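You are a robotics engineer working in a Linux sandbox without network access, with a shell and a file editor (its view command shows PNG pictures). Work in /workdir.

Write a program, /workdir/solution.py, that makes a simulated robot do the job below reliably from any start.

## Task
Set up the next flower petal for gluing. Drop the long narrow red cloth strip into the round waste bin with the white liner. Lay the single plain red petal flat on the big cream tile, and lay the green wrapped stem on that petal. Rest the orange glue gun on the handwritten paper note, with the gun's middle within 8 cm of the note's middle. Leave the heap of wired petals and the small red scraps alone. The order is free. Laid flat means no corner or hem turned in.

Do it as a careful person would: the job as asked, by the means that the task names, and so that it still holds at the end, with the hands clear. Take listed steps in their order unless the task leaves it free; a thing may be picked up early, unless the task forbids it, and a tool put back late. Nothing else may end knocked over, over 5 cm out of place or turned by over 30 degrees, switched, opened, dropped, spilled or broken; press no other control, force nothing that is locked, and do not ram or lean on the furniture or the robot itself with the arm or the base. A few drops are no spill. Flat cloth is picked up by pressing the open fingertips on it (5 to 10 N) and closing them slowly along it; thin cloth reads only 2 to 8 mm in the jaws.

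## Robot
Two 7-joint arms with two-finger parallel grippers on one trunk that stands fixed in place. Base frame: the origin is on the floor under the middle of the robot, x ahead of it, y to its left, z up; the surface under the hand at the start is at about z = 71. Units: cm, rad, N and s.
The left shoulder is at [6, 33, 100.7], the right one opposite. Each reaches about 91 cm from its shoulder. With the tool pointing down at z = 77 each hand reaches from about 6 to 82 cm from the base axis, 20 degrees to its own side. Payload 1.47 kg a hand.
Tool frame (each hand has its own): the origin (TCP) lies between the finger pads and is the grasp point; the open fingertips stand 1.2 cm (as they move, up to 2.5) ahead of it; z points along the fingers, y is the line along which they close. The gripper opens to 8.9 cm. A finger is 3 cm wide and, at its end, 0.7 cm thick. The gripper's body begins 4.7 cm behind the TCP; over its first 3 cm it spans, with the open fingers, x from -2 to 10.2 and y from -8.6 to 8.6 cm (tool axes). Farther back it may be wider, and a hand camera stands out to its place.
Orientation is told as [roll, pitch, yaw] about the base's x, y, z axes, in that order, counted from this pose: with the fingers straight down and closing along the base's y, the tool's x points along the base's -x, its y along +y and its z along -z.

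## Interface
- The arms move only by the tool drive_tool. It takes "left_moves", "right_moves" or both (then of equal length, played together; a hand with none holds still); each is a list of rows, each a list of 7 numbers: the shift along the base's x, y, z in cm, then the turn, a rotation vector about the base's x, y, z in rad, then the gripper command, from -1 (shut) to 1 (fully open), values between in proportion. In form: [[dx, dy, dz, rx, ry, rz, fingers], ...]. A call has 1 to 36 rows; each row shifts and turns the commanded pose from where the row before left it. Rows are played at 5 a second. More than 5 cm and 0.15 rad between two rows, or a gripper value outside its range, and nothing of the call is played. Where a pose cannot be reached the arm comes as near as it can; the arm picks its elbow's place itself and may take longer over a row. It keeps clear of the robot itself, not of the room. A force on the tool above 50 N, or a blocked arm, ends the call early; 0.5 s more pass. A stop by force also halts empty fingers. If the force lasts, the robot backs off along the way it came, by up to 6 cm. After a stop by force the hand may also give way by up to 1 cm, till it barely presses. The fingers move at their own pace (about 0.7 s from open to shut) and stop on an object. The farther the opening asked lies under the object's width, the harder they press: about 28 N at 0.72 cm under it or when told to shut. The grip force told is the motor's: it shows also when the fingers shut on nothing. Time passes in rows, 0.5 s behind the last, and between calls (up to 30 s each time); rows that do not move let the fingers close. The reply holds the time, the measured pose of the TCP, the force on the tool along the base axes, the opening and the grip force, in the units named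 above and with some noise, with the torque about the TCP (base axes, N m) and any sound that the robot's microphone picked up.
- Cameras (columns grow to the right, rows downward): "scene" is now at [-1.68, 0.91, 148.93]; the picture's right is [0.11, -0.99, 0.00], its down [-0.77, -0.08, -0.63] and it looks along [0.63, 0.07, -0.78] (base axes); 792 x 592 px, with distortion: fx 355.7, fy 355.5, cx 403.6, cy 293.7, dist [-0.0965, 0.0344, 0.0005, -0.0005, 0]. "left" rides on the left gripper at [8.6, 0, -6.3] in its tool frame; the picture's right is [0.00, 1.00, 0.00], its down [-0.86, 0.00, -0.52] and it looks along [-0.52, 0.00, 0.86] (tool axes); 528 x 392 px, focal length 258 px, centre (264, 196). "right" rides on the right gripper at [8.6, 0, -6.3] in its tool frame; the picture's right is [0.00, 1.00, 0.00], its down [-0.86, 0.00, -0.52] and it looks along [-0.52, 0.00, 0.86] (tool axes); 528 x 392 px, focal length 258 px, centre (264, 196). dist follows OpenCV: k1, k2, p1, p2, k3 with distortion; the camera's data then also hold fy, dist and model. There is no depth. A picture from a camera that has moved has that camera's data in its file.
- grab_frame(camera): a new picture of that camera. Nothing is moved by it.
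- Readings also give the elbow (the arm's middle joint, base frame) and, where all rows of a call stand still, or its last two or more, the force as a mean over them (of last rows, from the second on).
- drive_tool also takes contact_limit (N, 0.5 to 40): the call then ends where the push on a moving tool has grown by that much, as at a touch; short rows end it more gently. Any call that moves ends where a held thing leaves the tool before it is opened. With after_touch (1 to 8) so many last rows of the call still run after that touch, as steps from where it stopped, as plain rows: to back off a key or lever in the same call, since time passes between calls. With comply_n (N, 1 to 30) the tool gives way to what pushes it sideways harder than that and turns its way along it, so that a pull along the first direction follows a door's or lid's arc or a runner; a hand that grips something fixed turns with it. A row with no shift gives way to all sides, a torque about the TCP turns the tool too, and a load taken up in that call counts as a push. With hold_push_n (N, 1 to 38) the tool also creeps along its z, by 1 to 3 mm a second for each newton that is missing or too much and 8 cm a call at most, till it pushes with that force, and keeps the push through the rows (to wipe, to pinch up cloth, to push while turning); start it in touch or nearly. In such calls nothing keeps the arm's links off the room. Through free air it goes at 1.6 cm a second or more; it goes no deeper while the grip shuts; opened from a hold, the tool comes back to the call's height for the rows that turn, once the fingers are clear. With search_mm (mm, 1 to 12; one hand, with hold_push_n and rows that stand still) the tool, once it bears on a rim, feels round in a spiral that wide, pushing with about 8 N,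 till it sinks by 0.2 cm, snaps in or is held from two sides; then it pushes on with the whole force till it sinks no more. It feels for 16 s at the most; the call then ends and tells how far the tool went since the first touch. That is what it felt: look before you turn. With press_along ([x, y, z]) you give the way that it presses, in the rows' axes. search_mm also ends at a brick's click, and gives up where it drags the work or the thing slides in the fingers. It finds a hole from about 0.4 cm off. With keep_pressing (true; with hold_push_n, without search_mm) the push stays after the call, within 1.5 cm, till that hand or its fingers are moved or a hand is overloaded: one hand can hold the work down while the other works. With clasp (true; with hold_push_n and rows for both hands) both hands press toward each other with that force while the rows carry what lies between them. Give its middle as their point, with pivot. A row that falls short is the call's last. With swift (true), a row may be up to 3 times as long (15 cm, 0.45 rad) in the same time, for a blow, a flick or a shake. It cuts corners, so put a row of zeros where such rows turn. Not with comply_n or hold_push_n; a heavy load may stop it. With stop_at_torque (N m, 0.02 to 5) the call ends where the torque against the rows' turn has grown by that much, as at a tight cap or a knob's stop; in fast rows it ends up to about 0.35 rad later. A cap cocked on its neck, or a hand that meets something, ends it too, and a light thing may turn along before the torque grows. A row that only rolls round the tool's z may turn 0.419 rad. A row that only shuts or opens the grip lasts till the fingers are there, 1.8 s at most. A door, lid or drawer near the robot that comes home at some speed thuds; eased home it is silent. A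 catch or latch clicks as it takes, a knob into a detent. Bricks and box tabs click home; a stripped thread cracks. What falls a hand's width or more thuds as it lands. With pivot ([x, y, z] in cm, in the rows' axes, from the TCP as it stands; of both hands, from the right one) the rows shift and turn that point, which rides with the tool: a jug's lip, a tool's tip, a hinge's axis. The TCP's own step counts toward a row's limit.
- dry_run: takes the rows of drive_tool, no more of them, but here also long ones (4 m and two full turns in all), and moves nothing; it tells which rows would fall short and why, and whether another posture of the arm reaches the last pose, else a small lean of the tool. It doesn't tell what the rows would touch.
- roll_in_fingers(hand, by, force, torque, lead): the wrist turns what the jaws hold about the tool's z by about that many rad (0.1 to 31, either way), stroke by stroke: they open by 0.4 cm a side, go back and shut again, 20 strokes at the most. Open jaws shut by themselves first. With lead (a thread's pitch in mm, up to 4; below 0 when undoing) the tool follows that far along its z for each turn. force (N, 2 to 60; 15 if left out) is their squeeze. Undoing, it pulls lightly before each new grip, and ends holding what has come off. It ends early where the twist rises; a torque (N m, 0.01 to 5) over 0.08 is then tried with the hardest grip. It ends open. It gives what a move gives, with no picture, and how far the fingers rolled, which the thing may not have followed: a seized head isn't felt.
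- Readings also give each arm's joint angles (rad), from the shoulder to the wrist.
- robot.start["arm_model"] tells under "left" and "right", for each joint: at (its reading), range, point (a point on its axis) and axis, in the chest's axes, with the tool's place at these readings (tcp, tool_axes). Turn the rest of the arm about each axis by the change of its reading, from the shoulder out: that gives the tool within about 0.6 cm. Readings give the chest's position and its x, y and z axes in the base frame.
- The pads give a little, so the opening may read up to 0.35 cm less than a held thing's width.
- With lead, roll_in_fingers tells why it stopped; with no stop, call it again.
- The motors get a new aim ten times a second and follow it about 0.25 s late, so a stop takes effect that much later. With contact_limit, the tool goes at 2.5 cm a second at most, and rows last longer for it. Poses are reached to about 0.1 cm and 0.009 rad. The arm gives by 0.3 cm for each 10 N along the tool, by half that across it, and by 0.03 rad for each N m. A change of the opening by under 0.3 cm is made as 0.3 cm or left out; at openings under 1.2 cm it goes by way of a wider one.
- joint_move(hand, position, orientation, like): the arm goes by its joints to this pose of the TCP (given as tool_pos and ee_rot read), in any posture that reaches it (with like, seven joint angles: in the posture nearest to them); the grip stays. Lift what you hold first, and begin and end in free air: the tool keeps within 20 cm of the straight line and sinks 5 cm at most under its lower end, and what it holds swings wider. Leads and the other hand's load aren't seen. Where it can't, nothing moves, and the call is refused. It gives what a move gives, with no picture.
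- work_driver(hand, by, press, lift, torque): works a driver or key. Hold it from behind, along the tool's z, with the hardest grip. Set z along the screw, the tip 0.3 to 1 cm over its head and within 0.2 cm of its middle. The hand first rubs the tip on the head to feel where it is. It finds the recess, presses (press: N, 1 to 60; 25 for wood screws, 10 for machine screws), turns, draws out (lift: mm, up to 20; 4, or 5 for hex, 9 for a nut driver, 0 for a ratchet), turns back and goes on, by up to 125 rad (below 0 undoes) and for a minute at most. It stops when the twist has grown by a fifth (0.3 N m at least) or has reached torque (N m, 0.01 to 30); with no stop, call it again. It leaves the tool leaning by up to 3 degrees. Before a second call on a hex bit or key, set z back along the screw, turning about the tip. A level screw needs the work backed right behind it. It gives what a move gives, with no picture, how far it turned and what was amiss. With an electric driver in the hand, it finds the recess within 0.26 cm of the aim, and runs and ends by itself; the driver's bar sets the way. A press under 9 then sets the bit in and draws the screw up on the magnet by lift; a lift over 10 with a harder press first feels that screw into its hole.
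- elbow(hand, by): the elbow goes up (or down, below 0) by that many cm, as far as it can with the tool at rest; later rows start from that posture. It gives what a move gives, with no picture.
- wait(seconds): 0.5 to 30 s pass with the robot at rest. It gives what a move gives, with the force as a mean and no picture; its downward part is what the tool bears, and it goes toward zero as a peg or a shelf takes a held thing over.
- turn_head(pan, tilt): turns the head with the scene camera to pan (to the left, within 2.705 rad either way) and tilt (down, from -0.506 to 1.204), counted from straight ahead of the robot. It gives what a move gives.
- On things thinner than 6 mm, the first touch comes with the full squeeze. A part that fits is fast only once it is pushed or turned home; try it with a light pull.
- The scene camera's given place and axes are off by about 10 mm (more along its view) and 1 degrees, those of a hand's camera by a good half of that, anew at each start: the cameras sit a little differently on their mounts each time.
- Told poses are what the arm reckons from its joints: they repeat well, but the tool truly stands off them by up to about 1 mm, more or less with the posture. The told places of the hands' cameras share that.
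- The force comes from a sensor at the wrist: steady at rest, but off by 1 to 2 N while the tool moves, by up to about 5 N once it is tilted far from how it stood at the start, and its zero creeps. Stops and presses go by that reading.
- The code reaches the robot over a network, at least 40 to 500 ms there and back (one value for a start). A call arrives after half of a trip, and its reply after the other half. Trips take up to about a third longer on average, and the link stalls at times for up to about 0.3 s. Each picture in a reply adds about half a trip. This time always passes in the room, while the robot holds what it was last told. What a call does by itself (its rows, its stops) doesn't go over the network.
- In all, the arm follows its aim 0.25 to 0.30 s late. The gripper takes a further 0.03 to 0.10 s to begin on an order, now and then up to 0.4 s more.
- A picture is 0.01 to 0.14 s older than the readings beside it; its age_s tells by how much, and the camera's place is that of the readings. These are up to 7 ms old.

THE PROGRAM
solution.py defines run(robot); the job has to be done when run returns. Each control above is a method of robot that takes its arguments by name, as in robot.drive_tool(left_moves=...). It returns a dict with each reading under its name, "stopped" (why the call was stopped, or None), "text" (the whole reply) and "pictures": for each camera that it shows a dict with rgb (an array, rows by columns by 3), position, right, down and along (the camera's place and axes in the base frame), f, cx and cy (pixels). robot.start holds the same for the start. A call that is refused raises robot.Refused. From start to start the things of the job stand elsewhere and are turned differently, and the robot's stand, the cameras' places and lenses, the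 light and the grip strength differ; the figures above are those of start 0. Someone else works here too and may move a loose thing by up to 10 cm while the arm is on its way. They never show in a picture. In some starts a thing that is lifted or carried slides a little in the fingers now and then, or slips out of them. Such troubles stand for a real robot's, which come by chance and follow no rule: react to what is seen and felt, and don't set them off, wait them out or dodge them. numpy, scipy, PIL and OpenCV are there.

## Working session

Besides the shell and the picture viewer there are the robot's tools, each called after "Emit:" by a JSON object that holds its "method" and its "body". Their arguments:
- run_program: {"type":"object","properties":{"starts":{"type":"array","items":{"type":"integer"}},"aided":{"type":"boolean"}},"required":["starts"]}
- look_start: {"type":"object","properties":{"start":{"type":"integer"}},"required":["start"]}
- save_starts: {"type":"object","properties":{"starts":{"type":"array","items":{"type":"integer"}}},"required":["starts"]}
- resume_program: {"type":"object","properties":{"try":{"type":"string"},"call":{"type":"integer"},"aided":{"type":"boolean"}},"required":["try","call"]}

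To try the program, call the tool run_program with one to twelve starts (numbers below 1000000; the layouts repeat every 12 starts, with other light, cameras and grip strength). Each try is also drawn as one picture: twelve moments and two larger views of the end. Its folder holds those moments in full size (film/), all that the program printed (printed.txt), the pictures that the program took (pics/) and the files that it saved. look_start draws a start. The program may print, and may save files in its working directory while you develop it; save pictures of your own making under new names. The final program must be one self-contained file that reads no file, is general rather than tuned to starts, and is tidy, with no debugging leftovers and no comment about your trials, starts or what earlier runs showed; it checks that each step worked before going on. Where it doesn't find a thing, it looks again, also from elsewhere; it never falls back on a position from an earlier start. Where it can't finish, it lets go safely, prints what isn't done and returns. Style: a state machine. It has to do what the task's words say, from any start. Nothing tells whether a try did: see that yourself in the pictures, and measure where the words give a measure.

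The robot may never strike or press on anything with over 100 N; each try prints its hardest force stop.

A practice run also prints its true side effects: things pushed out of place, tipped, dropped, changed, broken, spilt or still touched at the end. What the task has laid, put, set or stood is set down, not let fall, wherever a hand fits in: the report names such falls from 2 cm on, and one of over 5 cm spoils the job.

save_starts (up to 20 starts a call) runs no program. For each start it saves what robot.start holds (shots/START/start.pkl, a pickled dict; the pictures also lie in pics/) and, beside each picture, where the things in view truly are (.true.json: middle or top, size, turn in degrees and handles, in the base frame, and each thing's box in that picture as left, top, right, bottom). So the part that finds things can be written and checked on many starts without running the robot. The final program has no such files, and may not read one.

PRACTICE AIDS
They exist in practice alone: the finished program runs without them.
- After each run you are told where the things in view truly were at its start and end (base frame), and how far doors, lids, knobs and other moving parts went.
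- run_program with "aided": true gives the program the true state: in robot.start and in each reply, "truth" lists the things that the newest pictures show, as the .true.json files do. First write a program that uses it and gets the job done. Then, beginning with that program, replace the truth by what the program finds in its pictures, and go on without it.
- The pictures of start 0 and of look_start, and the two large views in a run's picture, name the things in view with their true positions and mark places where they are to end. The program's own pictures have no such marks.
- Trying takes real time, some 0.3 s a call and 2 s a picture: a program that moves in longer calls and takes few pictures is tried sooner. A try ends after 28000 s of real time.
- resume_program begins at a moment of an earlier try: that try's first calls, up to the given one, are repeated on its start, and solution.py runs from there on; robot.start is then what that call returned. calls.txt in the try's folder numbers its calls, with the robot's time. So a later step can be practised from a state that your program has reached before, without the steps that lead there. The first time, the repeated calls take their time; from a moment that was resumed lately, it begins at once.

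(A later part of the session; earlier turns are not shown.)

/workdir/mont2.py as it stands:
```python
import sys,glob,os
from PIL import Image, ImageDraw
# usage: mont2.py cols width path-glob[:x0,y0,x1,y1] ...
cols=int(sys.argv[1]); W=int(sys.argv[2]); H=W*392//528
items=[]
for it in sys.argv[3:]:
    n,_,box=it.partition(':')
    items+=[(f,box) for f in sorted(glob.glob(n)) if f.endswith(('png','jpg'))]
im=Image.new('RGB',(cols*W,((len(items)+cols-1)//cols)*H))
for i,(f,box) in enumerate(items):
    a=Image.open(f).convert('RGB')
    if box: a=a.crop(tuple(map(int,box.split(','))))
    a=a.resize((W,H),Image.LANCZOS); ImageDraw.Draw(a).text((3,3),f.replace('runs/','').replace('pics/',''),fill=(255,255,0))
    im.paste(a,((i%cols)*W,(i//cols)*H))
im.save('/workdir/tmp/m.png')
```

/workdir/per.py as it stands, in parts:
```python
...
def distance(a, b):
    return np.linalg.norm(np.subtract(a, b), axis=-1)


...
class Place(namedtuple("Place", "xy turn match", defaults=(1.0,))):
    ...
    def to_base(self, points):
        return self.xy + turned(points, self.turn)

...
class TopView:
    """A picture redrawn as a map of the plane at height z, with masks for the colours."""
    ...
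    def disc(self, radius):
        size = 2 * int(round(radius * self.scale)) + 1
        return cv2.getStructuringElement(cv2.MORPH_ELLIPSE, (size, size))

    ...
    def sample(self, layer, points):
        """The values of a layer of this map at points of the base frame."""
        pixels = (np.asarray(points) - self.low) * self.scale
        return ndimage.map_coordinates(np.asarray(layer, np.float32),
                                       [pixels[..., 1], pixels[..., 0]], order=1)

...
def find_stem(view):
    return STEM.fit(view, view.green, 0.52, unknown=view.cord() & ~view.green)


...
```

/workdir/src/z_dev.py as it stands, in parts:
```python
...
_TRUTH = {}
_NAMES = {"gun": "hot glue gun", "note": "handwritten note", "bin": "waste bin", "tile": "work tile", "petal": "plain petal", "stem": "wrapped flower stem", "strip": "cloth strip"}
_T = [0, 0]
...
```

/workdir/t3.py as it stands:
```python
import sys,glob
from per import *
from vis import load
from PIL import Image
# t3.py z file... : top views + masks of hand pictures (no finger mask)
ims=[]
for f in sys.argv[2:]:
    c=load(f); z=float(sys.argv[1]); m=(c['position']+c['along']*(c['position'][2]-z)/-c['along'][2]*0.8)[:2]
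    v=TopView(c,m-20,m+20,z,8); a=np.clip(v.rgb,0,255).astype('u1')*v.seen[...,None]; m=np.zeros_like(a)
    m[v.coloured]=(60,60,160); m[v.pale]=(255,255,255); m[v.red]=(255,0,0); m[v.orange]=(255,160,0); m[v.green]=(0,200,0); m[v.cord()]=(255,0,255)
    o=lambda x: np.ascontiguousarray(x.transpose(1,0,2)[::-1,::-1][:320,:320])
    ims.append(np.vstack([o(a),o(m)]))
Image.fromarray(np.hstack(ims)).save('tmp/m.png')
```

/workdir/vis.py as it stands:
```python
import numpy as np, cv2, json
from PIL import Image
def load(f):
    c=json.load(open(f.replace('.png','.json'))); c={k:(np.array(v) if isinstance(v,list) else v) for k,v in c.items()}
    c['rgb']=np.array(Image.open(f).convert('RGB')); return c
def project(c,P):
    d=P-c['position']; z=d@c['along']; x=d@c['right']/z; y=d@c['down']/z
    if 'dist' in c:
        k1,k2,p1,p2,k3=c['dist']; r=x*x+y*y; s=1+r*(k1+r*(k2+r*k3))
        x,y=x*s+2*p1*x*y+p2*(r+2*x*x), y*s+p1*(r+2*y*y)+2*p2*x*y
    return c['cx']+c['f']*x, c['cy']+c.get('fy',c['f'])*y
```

```bash
cd /workdir && grep -v "truth cloth\|truth h\|bin=\|check_load" runs/018_start20/log.txt | sed 's/ None//g; s/wrapped flower //; s/   truth/ T/; s/, /,/g; s/^\[ *\([0-9]*\) *[0-9.]*\]/\1/; s/survey \(\[[^]]*\]\).*/survey \1/' | cut -c1-130 | sed -n '6,95p'
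```

```text
30 plan_petal [73.4,22.9] turn60 margin14.0
32 sight petal=[35.6,24.7] -1 m0.94 err[-0.3,-0.3]
35 sight petal=[35.8,25.6] -1 m0.94 err[-0.1,0.6]
35 aim_twice petal=[35.7,25.1] -1 m0.94 err[-0.2,0.1] shift[0.49,0.02]
38 changed_share 0.000
40 feel_down_to True left p[39.1,25.0,73.6] yaw3.13 lean0.00 gap2.96 gf0.0 F[0.0,-0.1,0.6]
42 pinch left p[39.3,25.0,73.6] yaw3.12 lean0.00 gap0.44 gf5.4 F[-1.7,0.6,9.4]
43  T plain petal [36.2,25.0,72.0] -> [35.9,25.1,80.3] -1 0.66 83.6
44  T plain petal [35.9,25.1,80.3] -> [69.6,23.6,80.6] 59 0.68 84.0
45  T plain petal [69.6,23.6,80.6] -> [73.7,23.4,74.1] 52 0.79 78.2
46 feel_down_to True left p[75.2,26.0,75.4] yaw4.19 lean0.00 gap0.16 gf28.8 F[-0.1,-0.4,1.4]
51 feel_down_to True left p[73.5,22.9,75.3] yaw4.19 lean0.00 gap1.32 gf0.0 F[-0.2,-0.2,0.8]
56 sight petal=[73.6,23.0] 66 m0.85 err[-0.1,-0.2]
56 petal_fault missing[0.6,0.0,0.0] red202 true open 1.0 top 73.6
59 survey ['petal','strip']
61 sight petal=[73.6,23.0] 65 m0.85 err[-0.1,-0.2]
63 sight petal=[73.6,23.0] 66 m0.85 err[-0.1,-0.2]
63 petal_fault missing[1.1,0.1,0.0] red201 true open 1.0 top 73.6
65 sight stem=[30.0,0.8] 30 m0.84 err[-0.0,-0.2]
65 plan_stem_grip [0.0,0.0] crossings[]
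68 changed_share 0.000
70 feel_down_to False left p[30.0,0.8,74.0] yaw3.65 lean0.00 gap4.72 gf0.7 F[-0.1,0.1,0.8]
71 grasp left p[30.6,0.0,75.4] yaw3.66 lean-0.01 gap0.4 gf27.6 F[2.8,-3.1,27.1]
73 feel_down_to True left p[30.6,-0.0,75.5] yaw3.66 lean-0.01 gap0.4 gf28.2 F[-0.1,0.0,4.5]
75  T stem [30.0,0.9,72.0] -> [29.5,1.8,72.0] 36.0 0
80 survey ['petal','strip']
82 sight petal=[73.7,23.0] 65 m0.85 err[-0.0,-0.2]
84 sight petal=[73.6,23.0] 66 m0.85 err[-0.1,-0.2]
84 petal_fault missing[0.9,0.0,0.0] red202 true open 1.0 top 73.6
86 sight stem=[29.2,1.8] 36 m0.85 err[-0.2,-0.2]
86 plan_stem_grip [-0.0,-7.9] crossings[4.9,5.0,5.1]
89 changed_share 0.000
91 feel_down_to False left p[29.3,1.8,73.9] yaw3.77 lean0.00 gap4.72 gf0.6 F[0.1,0.2,0.4]
92 grasp left p[29.4,1.7,74.2] yaw3.76 lean0.00 gap2.44 gf27.5 F[0.8,-1.8,7.5]
93  T stem [29.4,2.0,72.0] -> [29.2,2.2,75.1] 36.0 22
94  T stem [29.2,2.2,75.1] -> [22.9,-2.5,75.1] 36.0 21
96  T stem [22.9,-2.5,75.7] -> [49.6,11.1,75.8] 52.0 21
97  T stem [49.6,11.1,75.8] -> [73.6,23.3,75.8] 66.0 25
98 changed_share 0.000
99  T stem [73.6,23.3,75.8] -> [73.7,23.2,74.3] 66.0 23
99 feel_down_to True left p[73.8,23.0,76.4] yaw4.29 lean0.00 gap2.4 gf27.8 F[-0.5,-0.4,1.3]
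100  T plain petal [73.5,23.3,73.1] -> [72.4,23.5,72.9] 73 1.0 73.8
100  T stem [73.7,23.2,74.3] -> [72.6,22.5,74.3] 73.0 72
104 sight petal=[72.4,23.3] 80 m0.86 err[0.0,-0.2]
104 petal_fault missing[1.6,1.3,1.2] red161 true open 1.0 top 73.7
107 survey ['petal','stem','strip']
109 sight note=[35.8,-34.8] 94 m0.88 err[-0.2,0.1]
111 sight gun=[51.2,12.0] -85 m0.82 err[0.2,-0.0]
114 sight gun=[50.5,12.6] -84 m0.77 err[-0.5,0.6]
114 aim_twice gun=[50.9,12.3] -84 m0.77 err[-0.1,0.3] shift[0.09,-0.18]
114 plan_gun stray[0.0,0.0] 0 [39.1,-33.5] off[3.2,1.3] swing38 tip[19.8,-19.7]
117 changed_share 0.026
119 feel_down_to False right p[53.7,16.9,74.1] yaw-3.04 lean0.00 gap5.56 gf0.0 F[-0.1,0.1,-0.2]
120 grasp right p[53.8,16.9,74.4] yaw-3.04 lean0.00 gap3.04 gf26.9 F[0.3,-1.2,4.2]
122  T plain petal [72.0,23.8,72.9] -> [50.9,6.1,71.6] 135 1.0 73.0
122  T stem [72.5,23.1,74.3] -> [52.2,5.9,73.0] 141.0 86
123  T plain petal [50.9,6.1,71.6] -> [41.6,-9.8,71.2] 173 1.0 71.8
123  T stem [52.2,5.9,73.0] -> [42.6,-8.9,72.6] -170.0 162
125 feel_down_to True right p[38.6,-28.2,74.2] yaw-2.37 lean-0.01 gap3.0 gf26.1 F[-0.2,0.5,0.2]
131 sight note=[36.3,-34.9] 95 m0.82 err[0.3,0.1]
134 survey ['gun','strip']
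136 plan_petal [73.1,23.0] turn60 margin14.0
138 sight petal=[41.8,-9.2] 177 m0.93 err[0.4,-0.1]
141 sight petal=[41.8,-9.2] 178 m0.93 err[0.4,-0.1]
141 aim_twice petal=[41.8,-9.2] 178 m0.93 err[0.4,-0.1] shift[0.48,0.02]
144 changed_share 0.000
146 feel_down_to True left p[38.3,-9.2,74.0] yaw3.11 lean0.01 gap3.04 gf0.0 F[-0.8,0.6,1.2]
148  T stem [42.4,-8.1,72.5] -> [42.6,-9.1,72.7] 178.0 158
148 pinch left p[38.4,-9.0,74.0] yaw3.11 lean0.01 gap1.88 gf22.4 F[-0.4,3.2,6.5]
149  T plain petal [41.6,-9.6,71.2] -> [40.1,-8.0,71.2] 163 1.0 71.8
149  T stem [42.6,-9.1,72.7] -> [42.4,-9.2,82.1] 178.0 158
150  T stem [42.4,-9.2,82.1] -> [68.8,22.6,82.5] 60.0 158
151  T stem [68.8,22.6,82.5] -> [72.8,22.4,75.1] 60.0 158
152  T stem [72.8,22.4,75.1] -> [72.8,22.4,74.0] 60.0 158
152 feel_down_to True left p[74.9,26.0,75.3] yaw1.05 lean0.01 gap1.88 gf21.8 F[-0.4,0.2,0.7]
156 feel_down_to True left p[73.1,22.9,76.9] yaw1.05 lean0.00 gap1.36 gf0.8 F[-0.8,0.1,0.6]
164 survey ['gun','strip']
166 plan_petal [73.1,25.4] turn39 margin11.5
168 sight petal=[40.4,-8.2] 170 m0.93 err[0.3,-0.2]
171 sight petal=[40.4,-8.2] 169 m0.93 err[0.3,-0.2]
171 aim_twice petal=[40.4,-8.2] 169 m0.93 err[0.3,-0.2] shift[0.47,0.02]
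174 changed_share 0.000
176 feel_down_to True left p[37.1,-7.5,74.0] yaw2.96 lean-0.01 gap3.0 gf0.2 F[-0.8,0.1,1.2]
178  T plain petal [40.2,-8.1,71.2] -> [40.4,-9.3,71.2] 175 1.0 71.9
178 pinch left p[37.2,-7.5,73.9] yaw2.96 lean0.01 gap0.0 gf22.6 F[-1.5,3.2,7.9]
183 survey ['gun','strip']
185 plan_petal [75.0,25.0] turn85 margin12.0
187 sight petal=[40.2,-8.7] 173 m0.93 err[0.3,-0.1]
190 sight petal=[40.2,-8.7] 173 m0.93 err[0.3,-0.1]
190 aim_twice petal=[40.2,-8.7] 173 m0.93 err[0.3,-0.1] shift[0.45,0.02]
```

View /workdir/runs/018_start20/film.png

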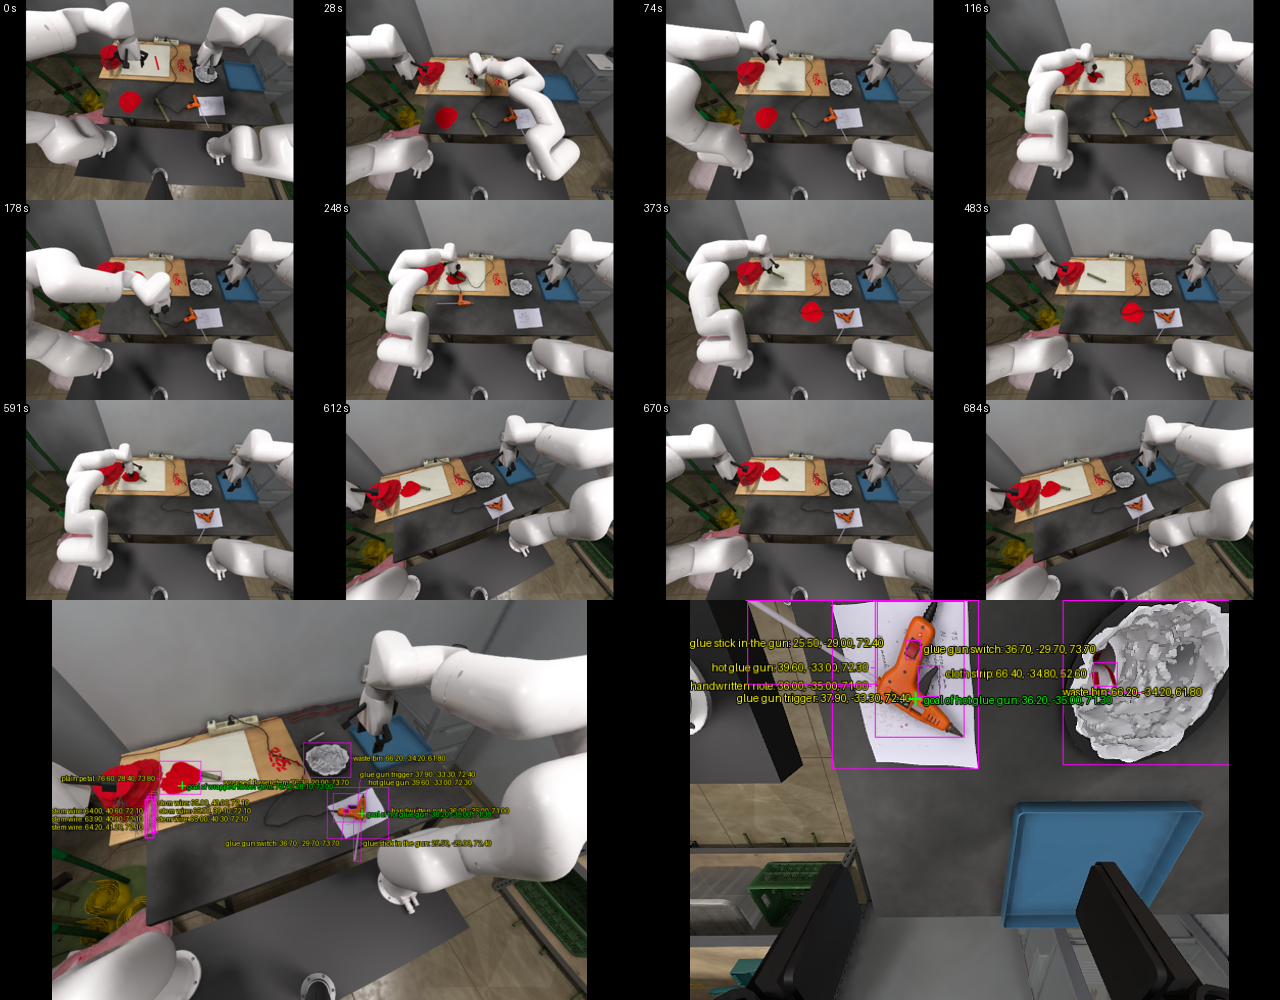

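```bash
cd /workdir && ls runs/018_start20/pics | grep left.png | tr '\n' ' '; python3 - <<'EOF'
import glob,json
for f in sorted(glob.glob('/workdir/runs/018_start20/pics/*left.json'))[:16]:
    d=json.load(open(f)); print(f[-13:], [round(x) for x in d['position']], end='; ')
EOF
```

```text
000_left.png 042_left.png 044_left.png 048_left.png 052_left.png 076_left.png 082_left.png 085_left.png 087_left.png 091_left.png 107_left.png 110_left.png 112_left.png 115_left.png 127_left.png 134_left.png 170_left.png 172_left.png 176_left.png 179_left.png 198_left.png 203_left.png 205_left.png 208_left.png 212_left.png 223_left.png 225_left.png 228_left.png 231_left.png 243_left.png 245_left.png 248_left.png 251_left.png 265_left.png 267_left.png 270_left.png 273_left.png 293_left.png 302_left.png 308_left.png 310_left.png 319_left.png 325_left.png 327_left.png 336_left.png 000_left.json [34, 18, 108]; 042_left.json [69, 18, 107]; 044_left.json [35, 18, 95]; 048_left.json [37, 33, 95]; 052_left.json [48, 25, 84]; 076_left.json [78, 22, 98]; 082_left.json [78, 24, 98]; 085_left.json [78, 22, 97]; 087_left.json [37, -4, 96]; 091_left.json [38, 5, 85]; 107_left.json [78, 24, 98]; 110_left.json [79, 22, 97]; 112_left.json [37, -3, 96]; 115_left.json [36, 7, 85]; 127_left.json [77, 31, 84]; 134_left.json [79, 22, 97]; 
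```

```bash
cd /workdir && python3 mont2.py 3 440 runs/018_start20/pics/087_left.png runs/018_start20/pics/091_left.png runs/018_start20/pics/112_left.png && cp tmp/m.png tmp/a.png && python3 t3.py 71.3 runs/018_start20/pics/087_left.png runs/018_start20/pics/091_left.png runs/018_start20/pics/112_left.png $(ls runs/010_start7/pics/*left.png | sed -n 9p) && python3 -c "
from PIL import Image
a=Image.open('tmp/a.png'); b=Image.open('tmp/m.png'); im=Image.new('RGB',(max(a.width,b.width),a.height+b.height)); im.paste(a,(0,0)); im.paste(b,(0,a.height)); im.save('tmp/m.png')"
```

```text
(no output)
```

View /workdir/tmp/m.png

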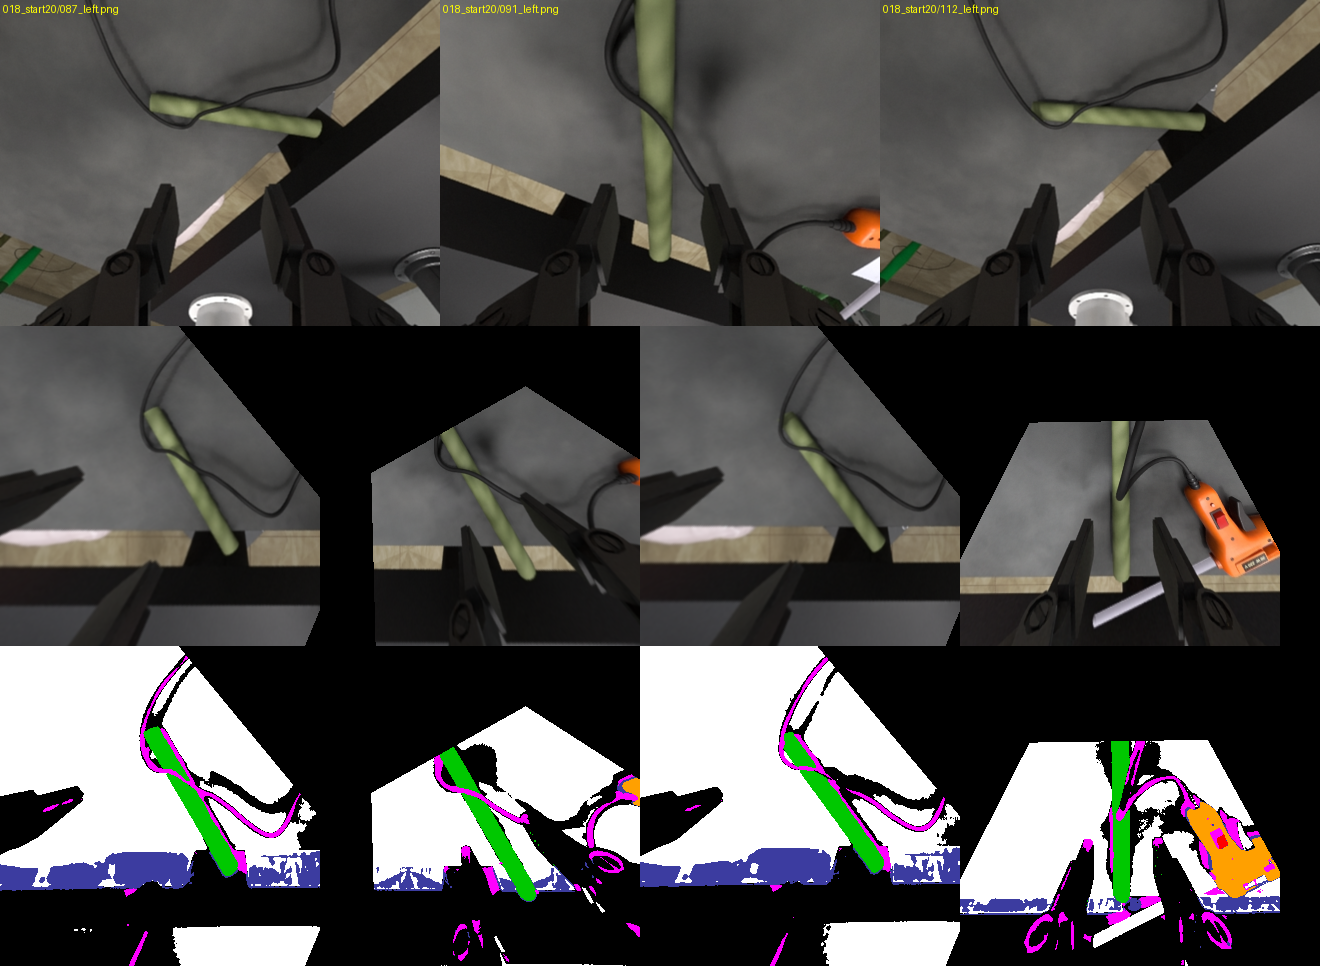

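```bash
cd /workdir
cat > t10.py <<'EOF'
import glob
from per import *
from vis import load
from PIL import Image, ImageDraw
best={}
for d in sorted(glob.glob('runs/0*_start*')):
    fs=sorted(glob.glob(d+'/pics/*scene.png')); s=int(d.split('start')[1])%12
    if len(fs)>1 and d[5:8] in ('004','007','008','009','010','012','013','016','018'): best[s]=fs[1]
ims=[]
for s in range(12):
    f=best.get(s,f'shots/{s}/pics/000_scene.png')
    v=TopView(load(f),(10,-45),(70,45),72,4)
    a=np.clip(255*(np.clip(v.rgb,0,255)/255)**0.65,0,255).astype('u1')
    im=Image.fromarray(np.ascontiguousarray(a.transpose(1,0,2)[::-1,::-1])); ImageDraw.Draw(im).text((3,3),str(s),fill=(0,0,255)); ims.append(np.array(im))
Image.fromarray(np.vstack([np.hstack(ims[i:i+4]) for i in (0,4,8)])).save('tmp/m.png')
EOF
python3 t10.py
```

```text
(no output)
```

View /workdir/tmp/m.png

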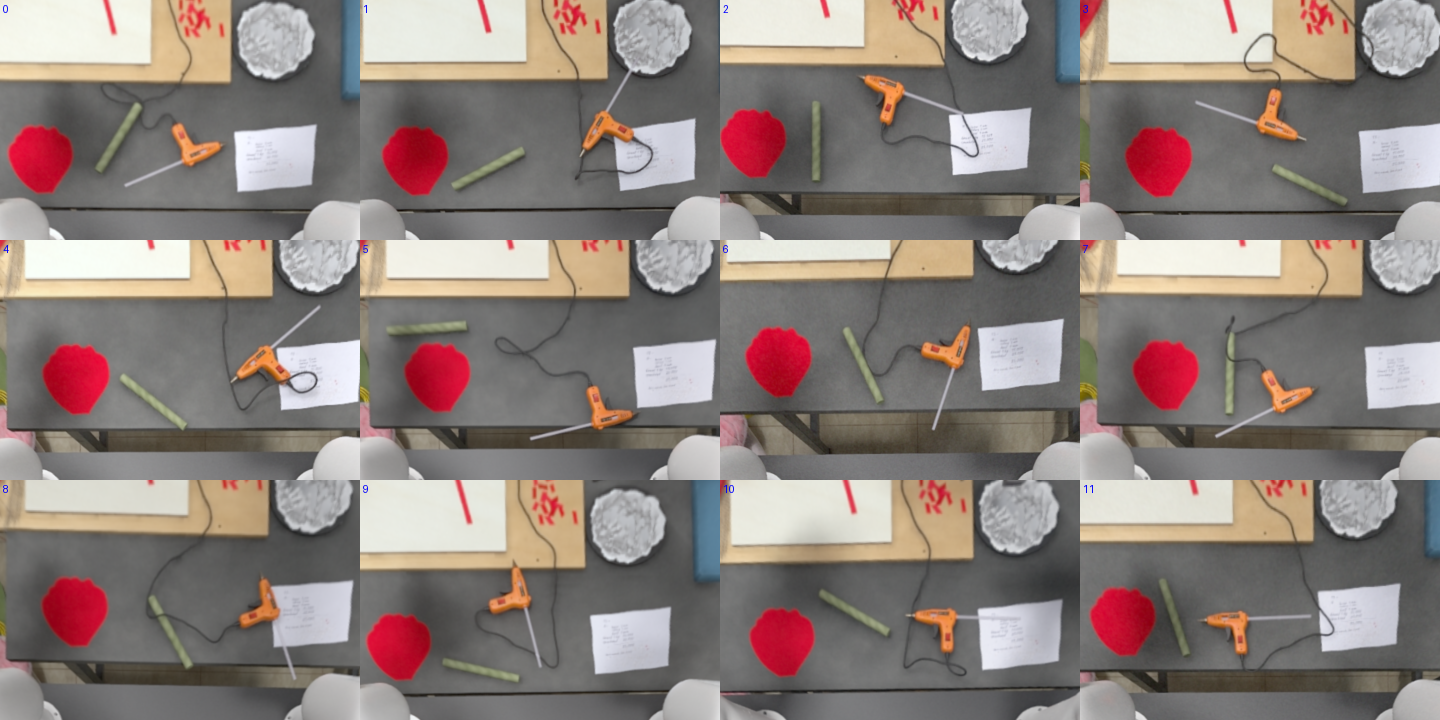

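```bash
cd /workdir && cat > t11.py <<'EOF'
import glob,json,sys,re
from per import *
from vis import load
from PIL import Image
# hover pictures of the stem
rows=[]
for d in sys.argv[1:]:
  for f in sorted(glob.glob(f'runs/{d}/pics/*left.png'))[1:14]:
    c=load(f)
    if not (93<c['position'][2]<99 and c['position'][0]<60): continue
    m=(c['position']+c['along']*(c['position'][2]-72)/-c['along'][2]*0.6)[:2]
    v=TopView(c,m-20,m+20,72.05,8); s=find_stem(v)
    if s is None or distance(s.xy,m)>5: continue
    grey=cv2.GaussianBlur(v.rgb.max(axis=2),(0,0),0.12*v.scale); beside=cv2.morphologyEx(grey,cv2.MORPH_CLOSE,v.disc(0.8))
    dark=np.clip(1-(grey+3)/beside,0,1)*v.seen
    al,ac=np.meshgrid(np.arange(-12,12,.1),np.arange(-5,5,.1)); P=s.to_base(np.dstack([al,ac]))
    rgb=np.dstack([v.sample(v.rgb[...,i],P) for i in range(3)]); D=v.sample(dark,P); G=v.sample(v.green,P)
    col=np.zeros_like(rgb); col[D>.2]=(0,0,255); col[D>.3]=(0,255,255); col[D>.4]=(255,255,0); col[D>.5]=(255,0,0); col[(G>.5)&(D<=.2)]=(0,90,0)
    rows.append(np.vstack([np.clip(rgb*1.3,0,255),col]).astype('u1')); print(f)
rows+= [rows[0]*0]*(-len(rows)%5)
Image.fromarray(np.vstack([np.hstack(rows[i:i+5]) for i in range(0,len(rows),5)])).save('tmp/m.png')
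EOF
python3 t11.py 010_start7 012_start2 012_start3 018_start13 018_start16 018_start17 018_start20; cp tmp/m.png tmp/a.png; ls runs/018_start17/pics | grep right.png | head -7 | tr '\n' ' '; python3 mont2.py 4 300 $(for s in 17 16; do ls runs/018_start$s/pics/*right.png | sed -n '3p;6p' | sed 's/$/:170,0,380,156/'; done); python3 -c "
from PIL import Image
a=Image.open('tmp/a.png'); b=Image.open('tmp/m.png'); im=Image.new('RGB',(max(a.width,b.width),a.height+b.height)); im.paste(a,(0,0)); im.paste(b,(0,a.height)); im.save('tmp/m.png')"
```

```text
runs/010_start7/pics/076_left.png
runs/012_start2/pics/081_left.png
runs/012_start3/pics/080_left.png
runs/018_start13/pics/082_left.png
runs/018_start16/pics/085_left.png
runs/018_start17/pics/107_left.png
runs/018_start20/pics/087_left.png
runs/018_start20/pics/112_left.png
000_right.png 008_right.png 012_right.png 014_right.png 017_right.png 034_right.png 049_right.png 
```

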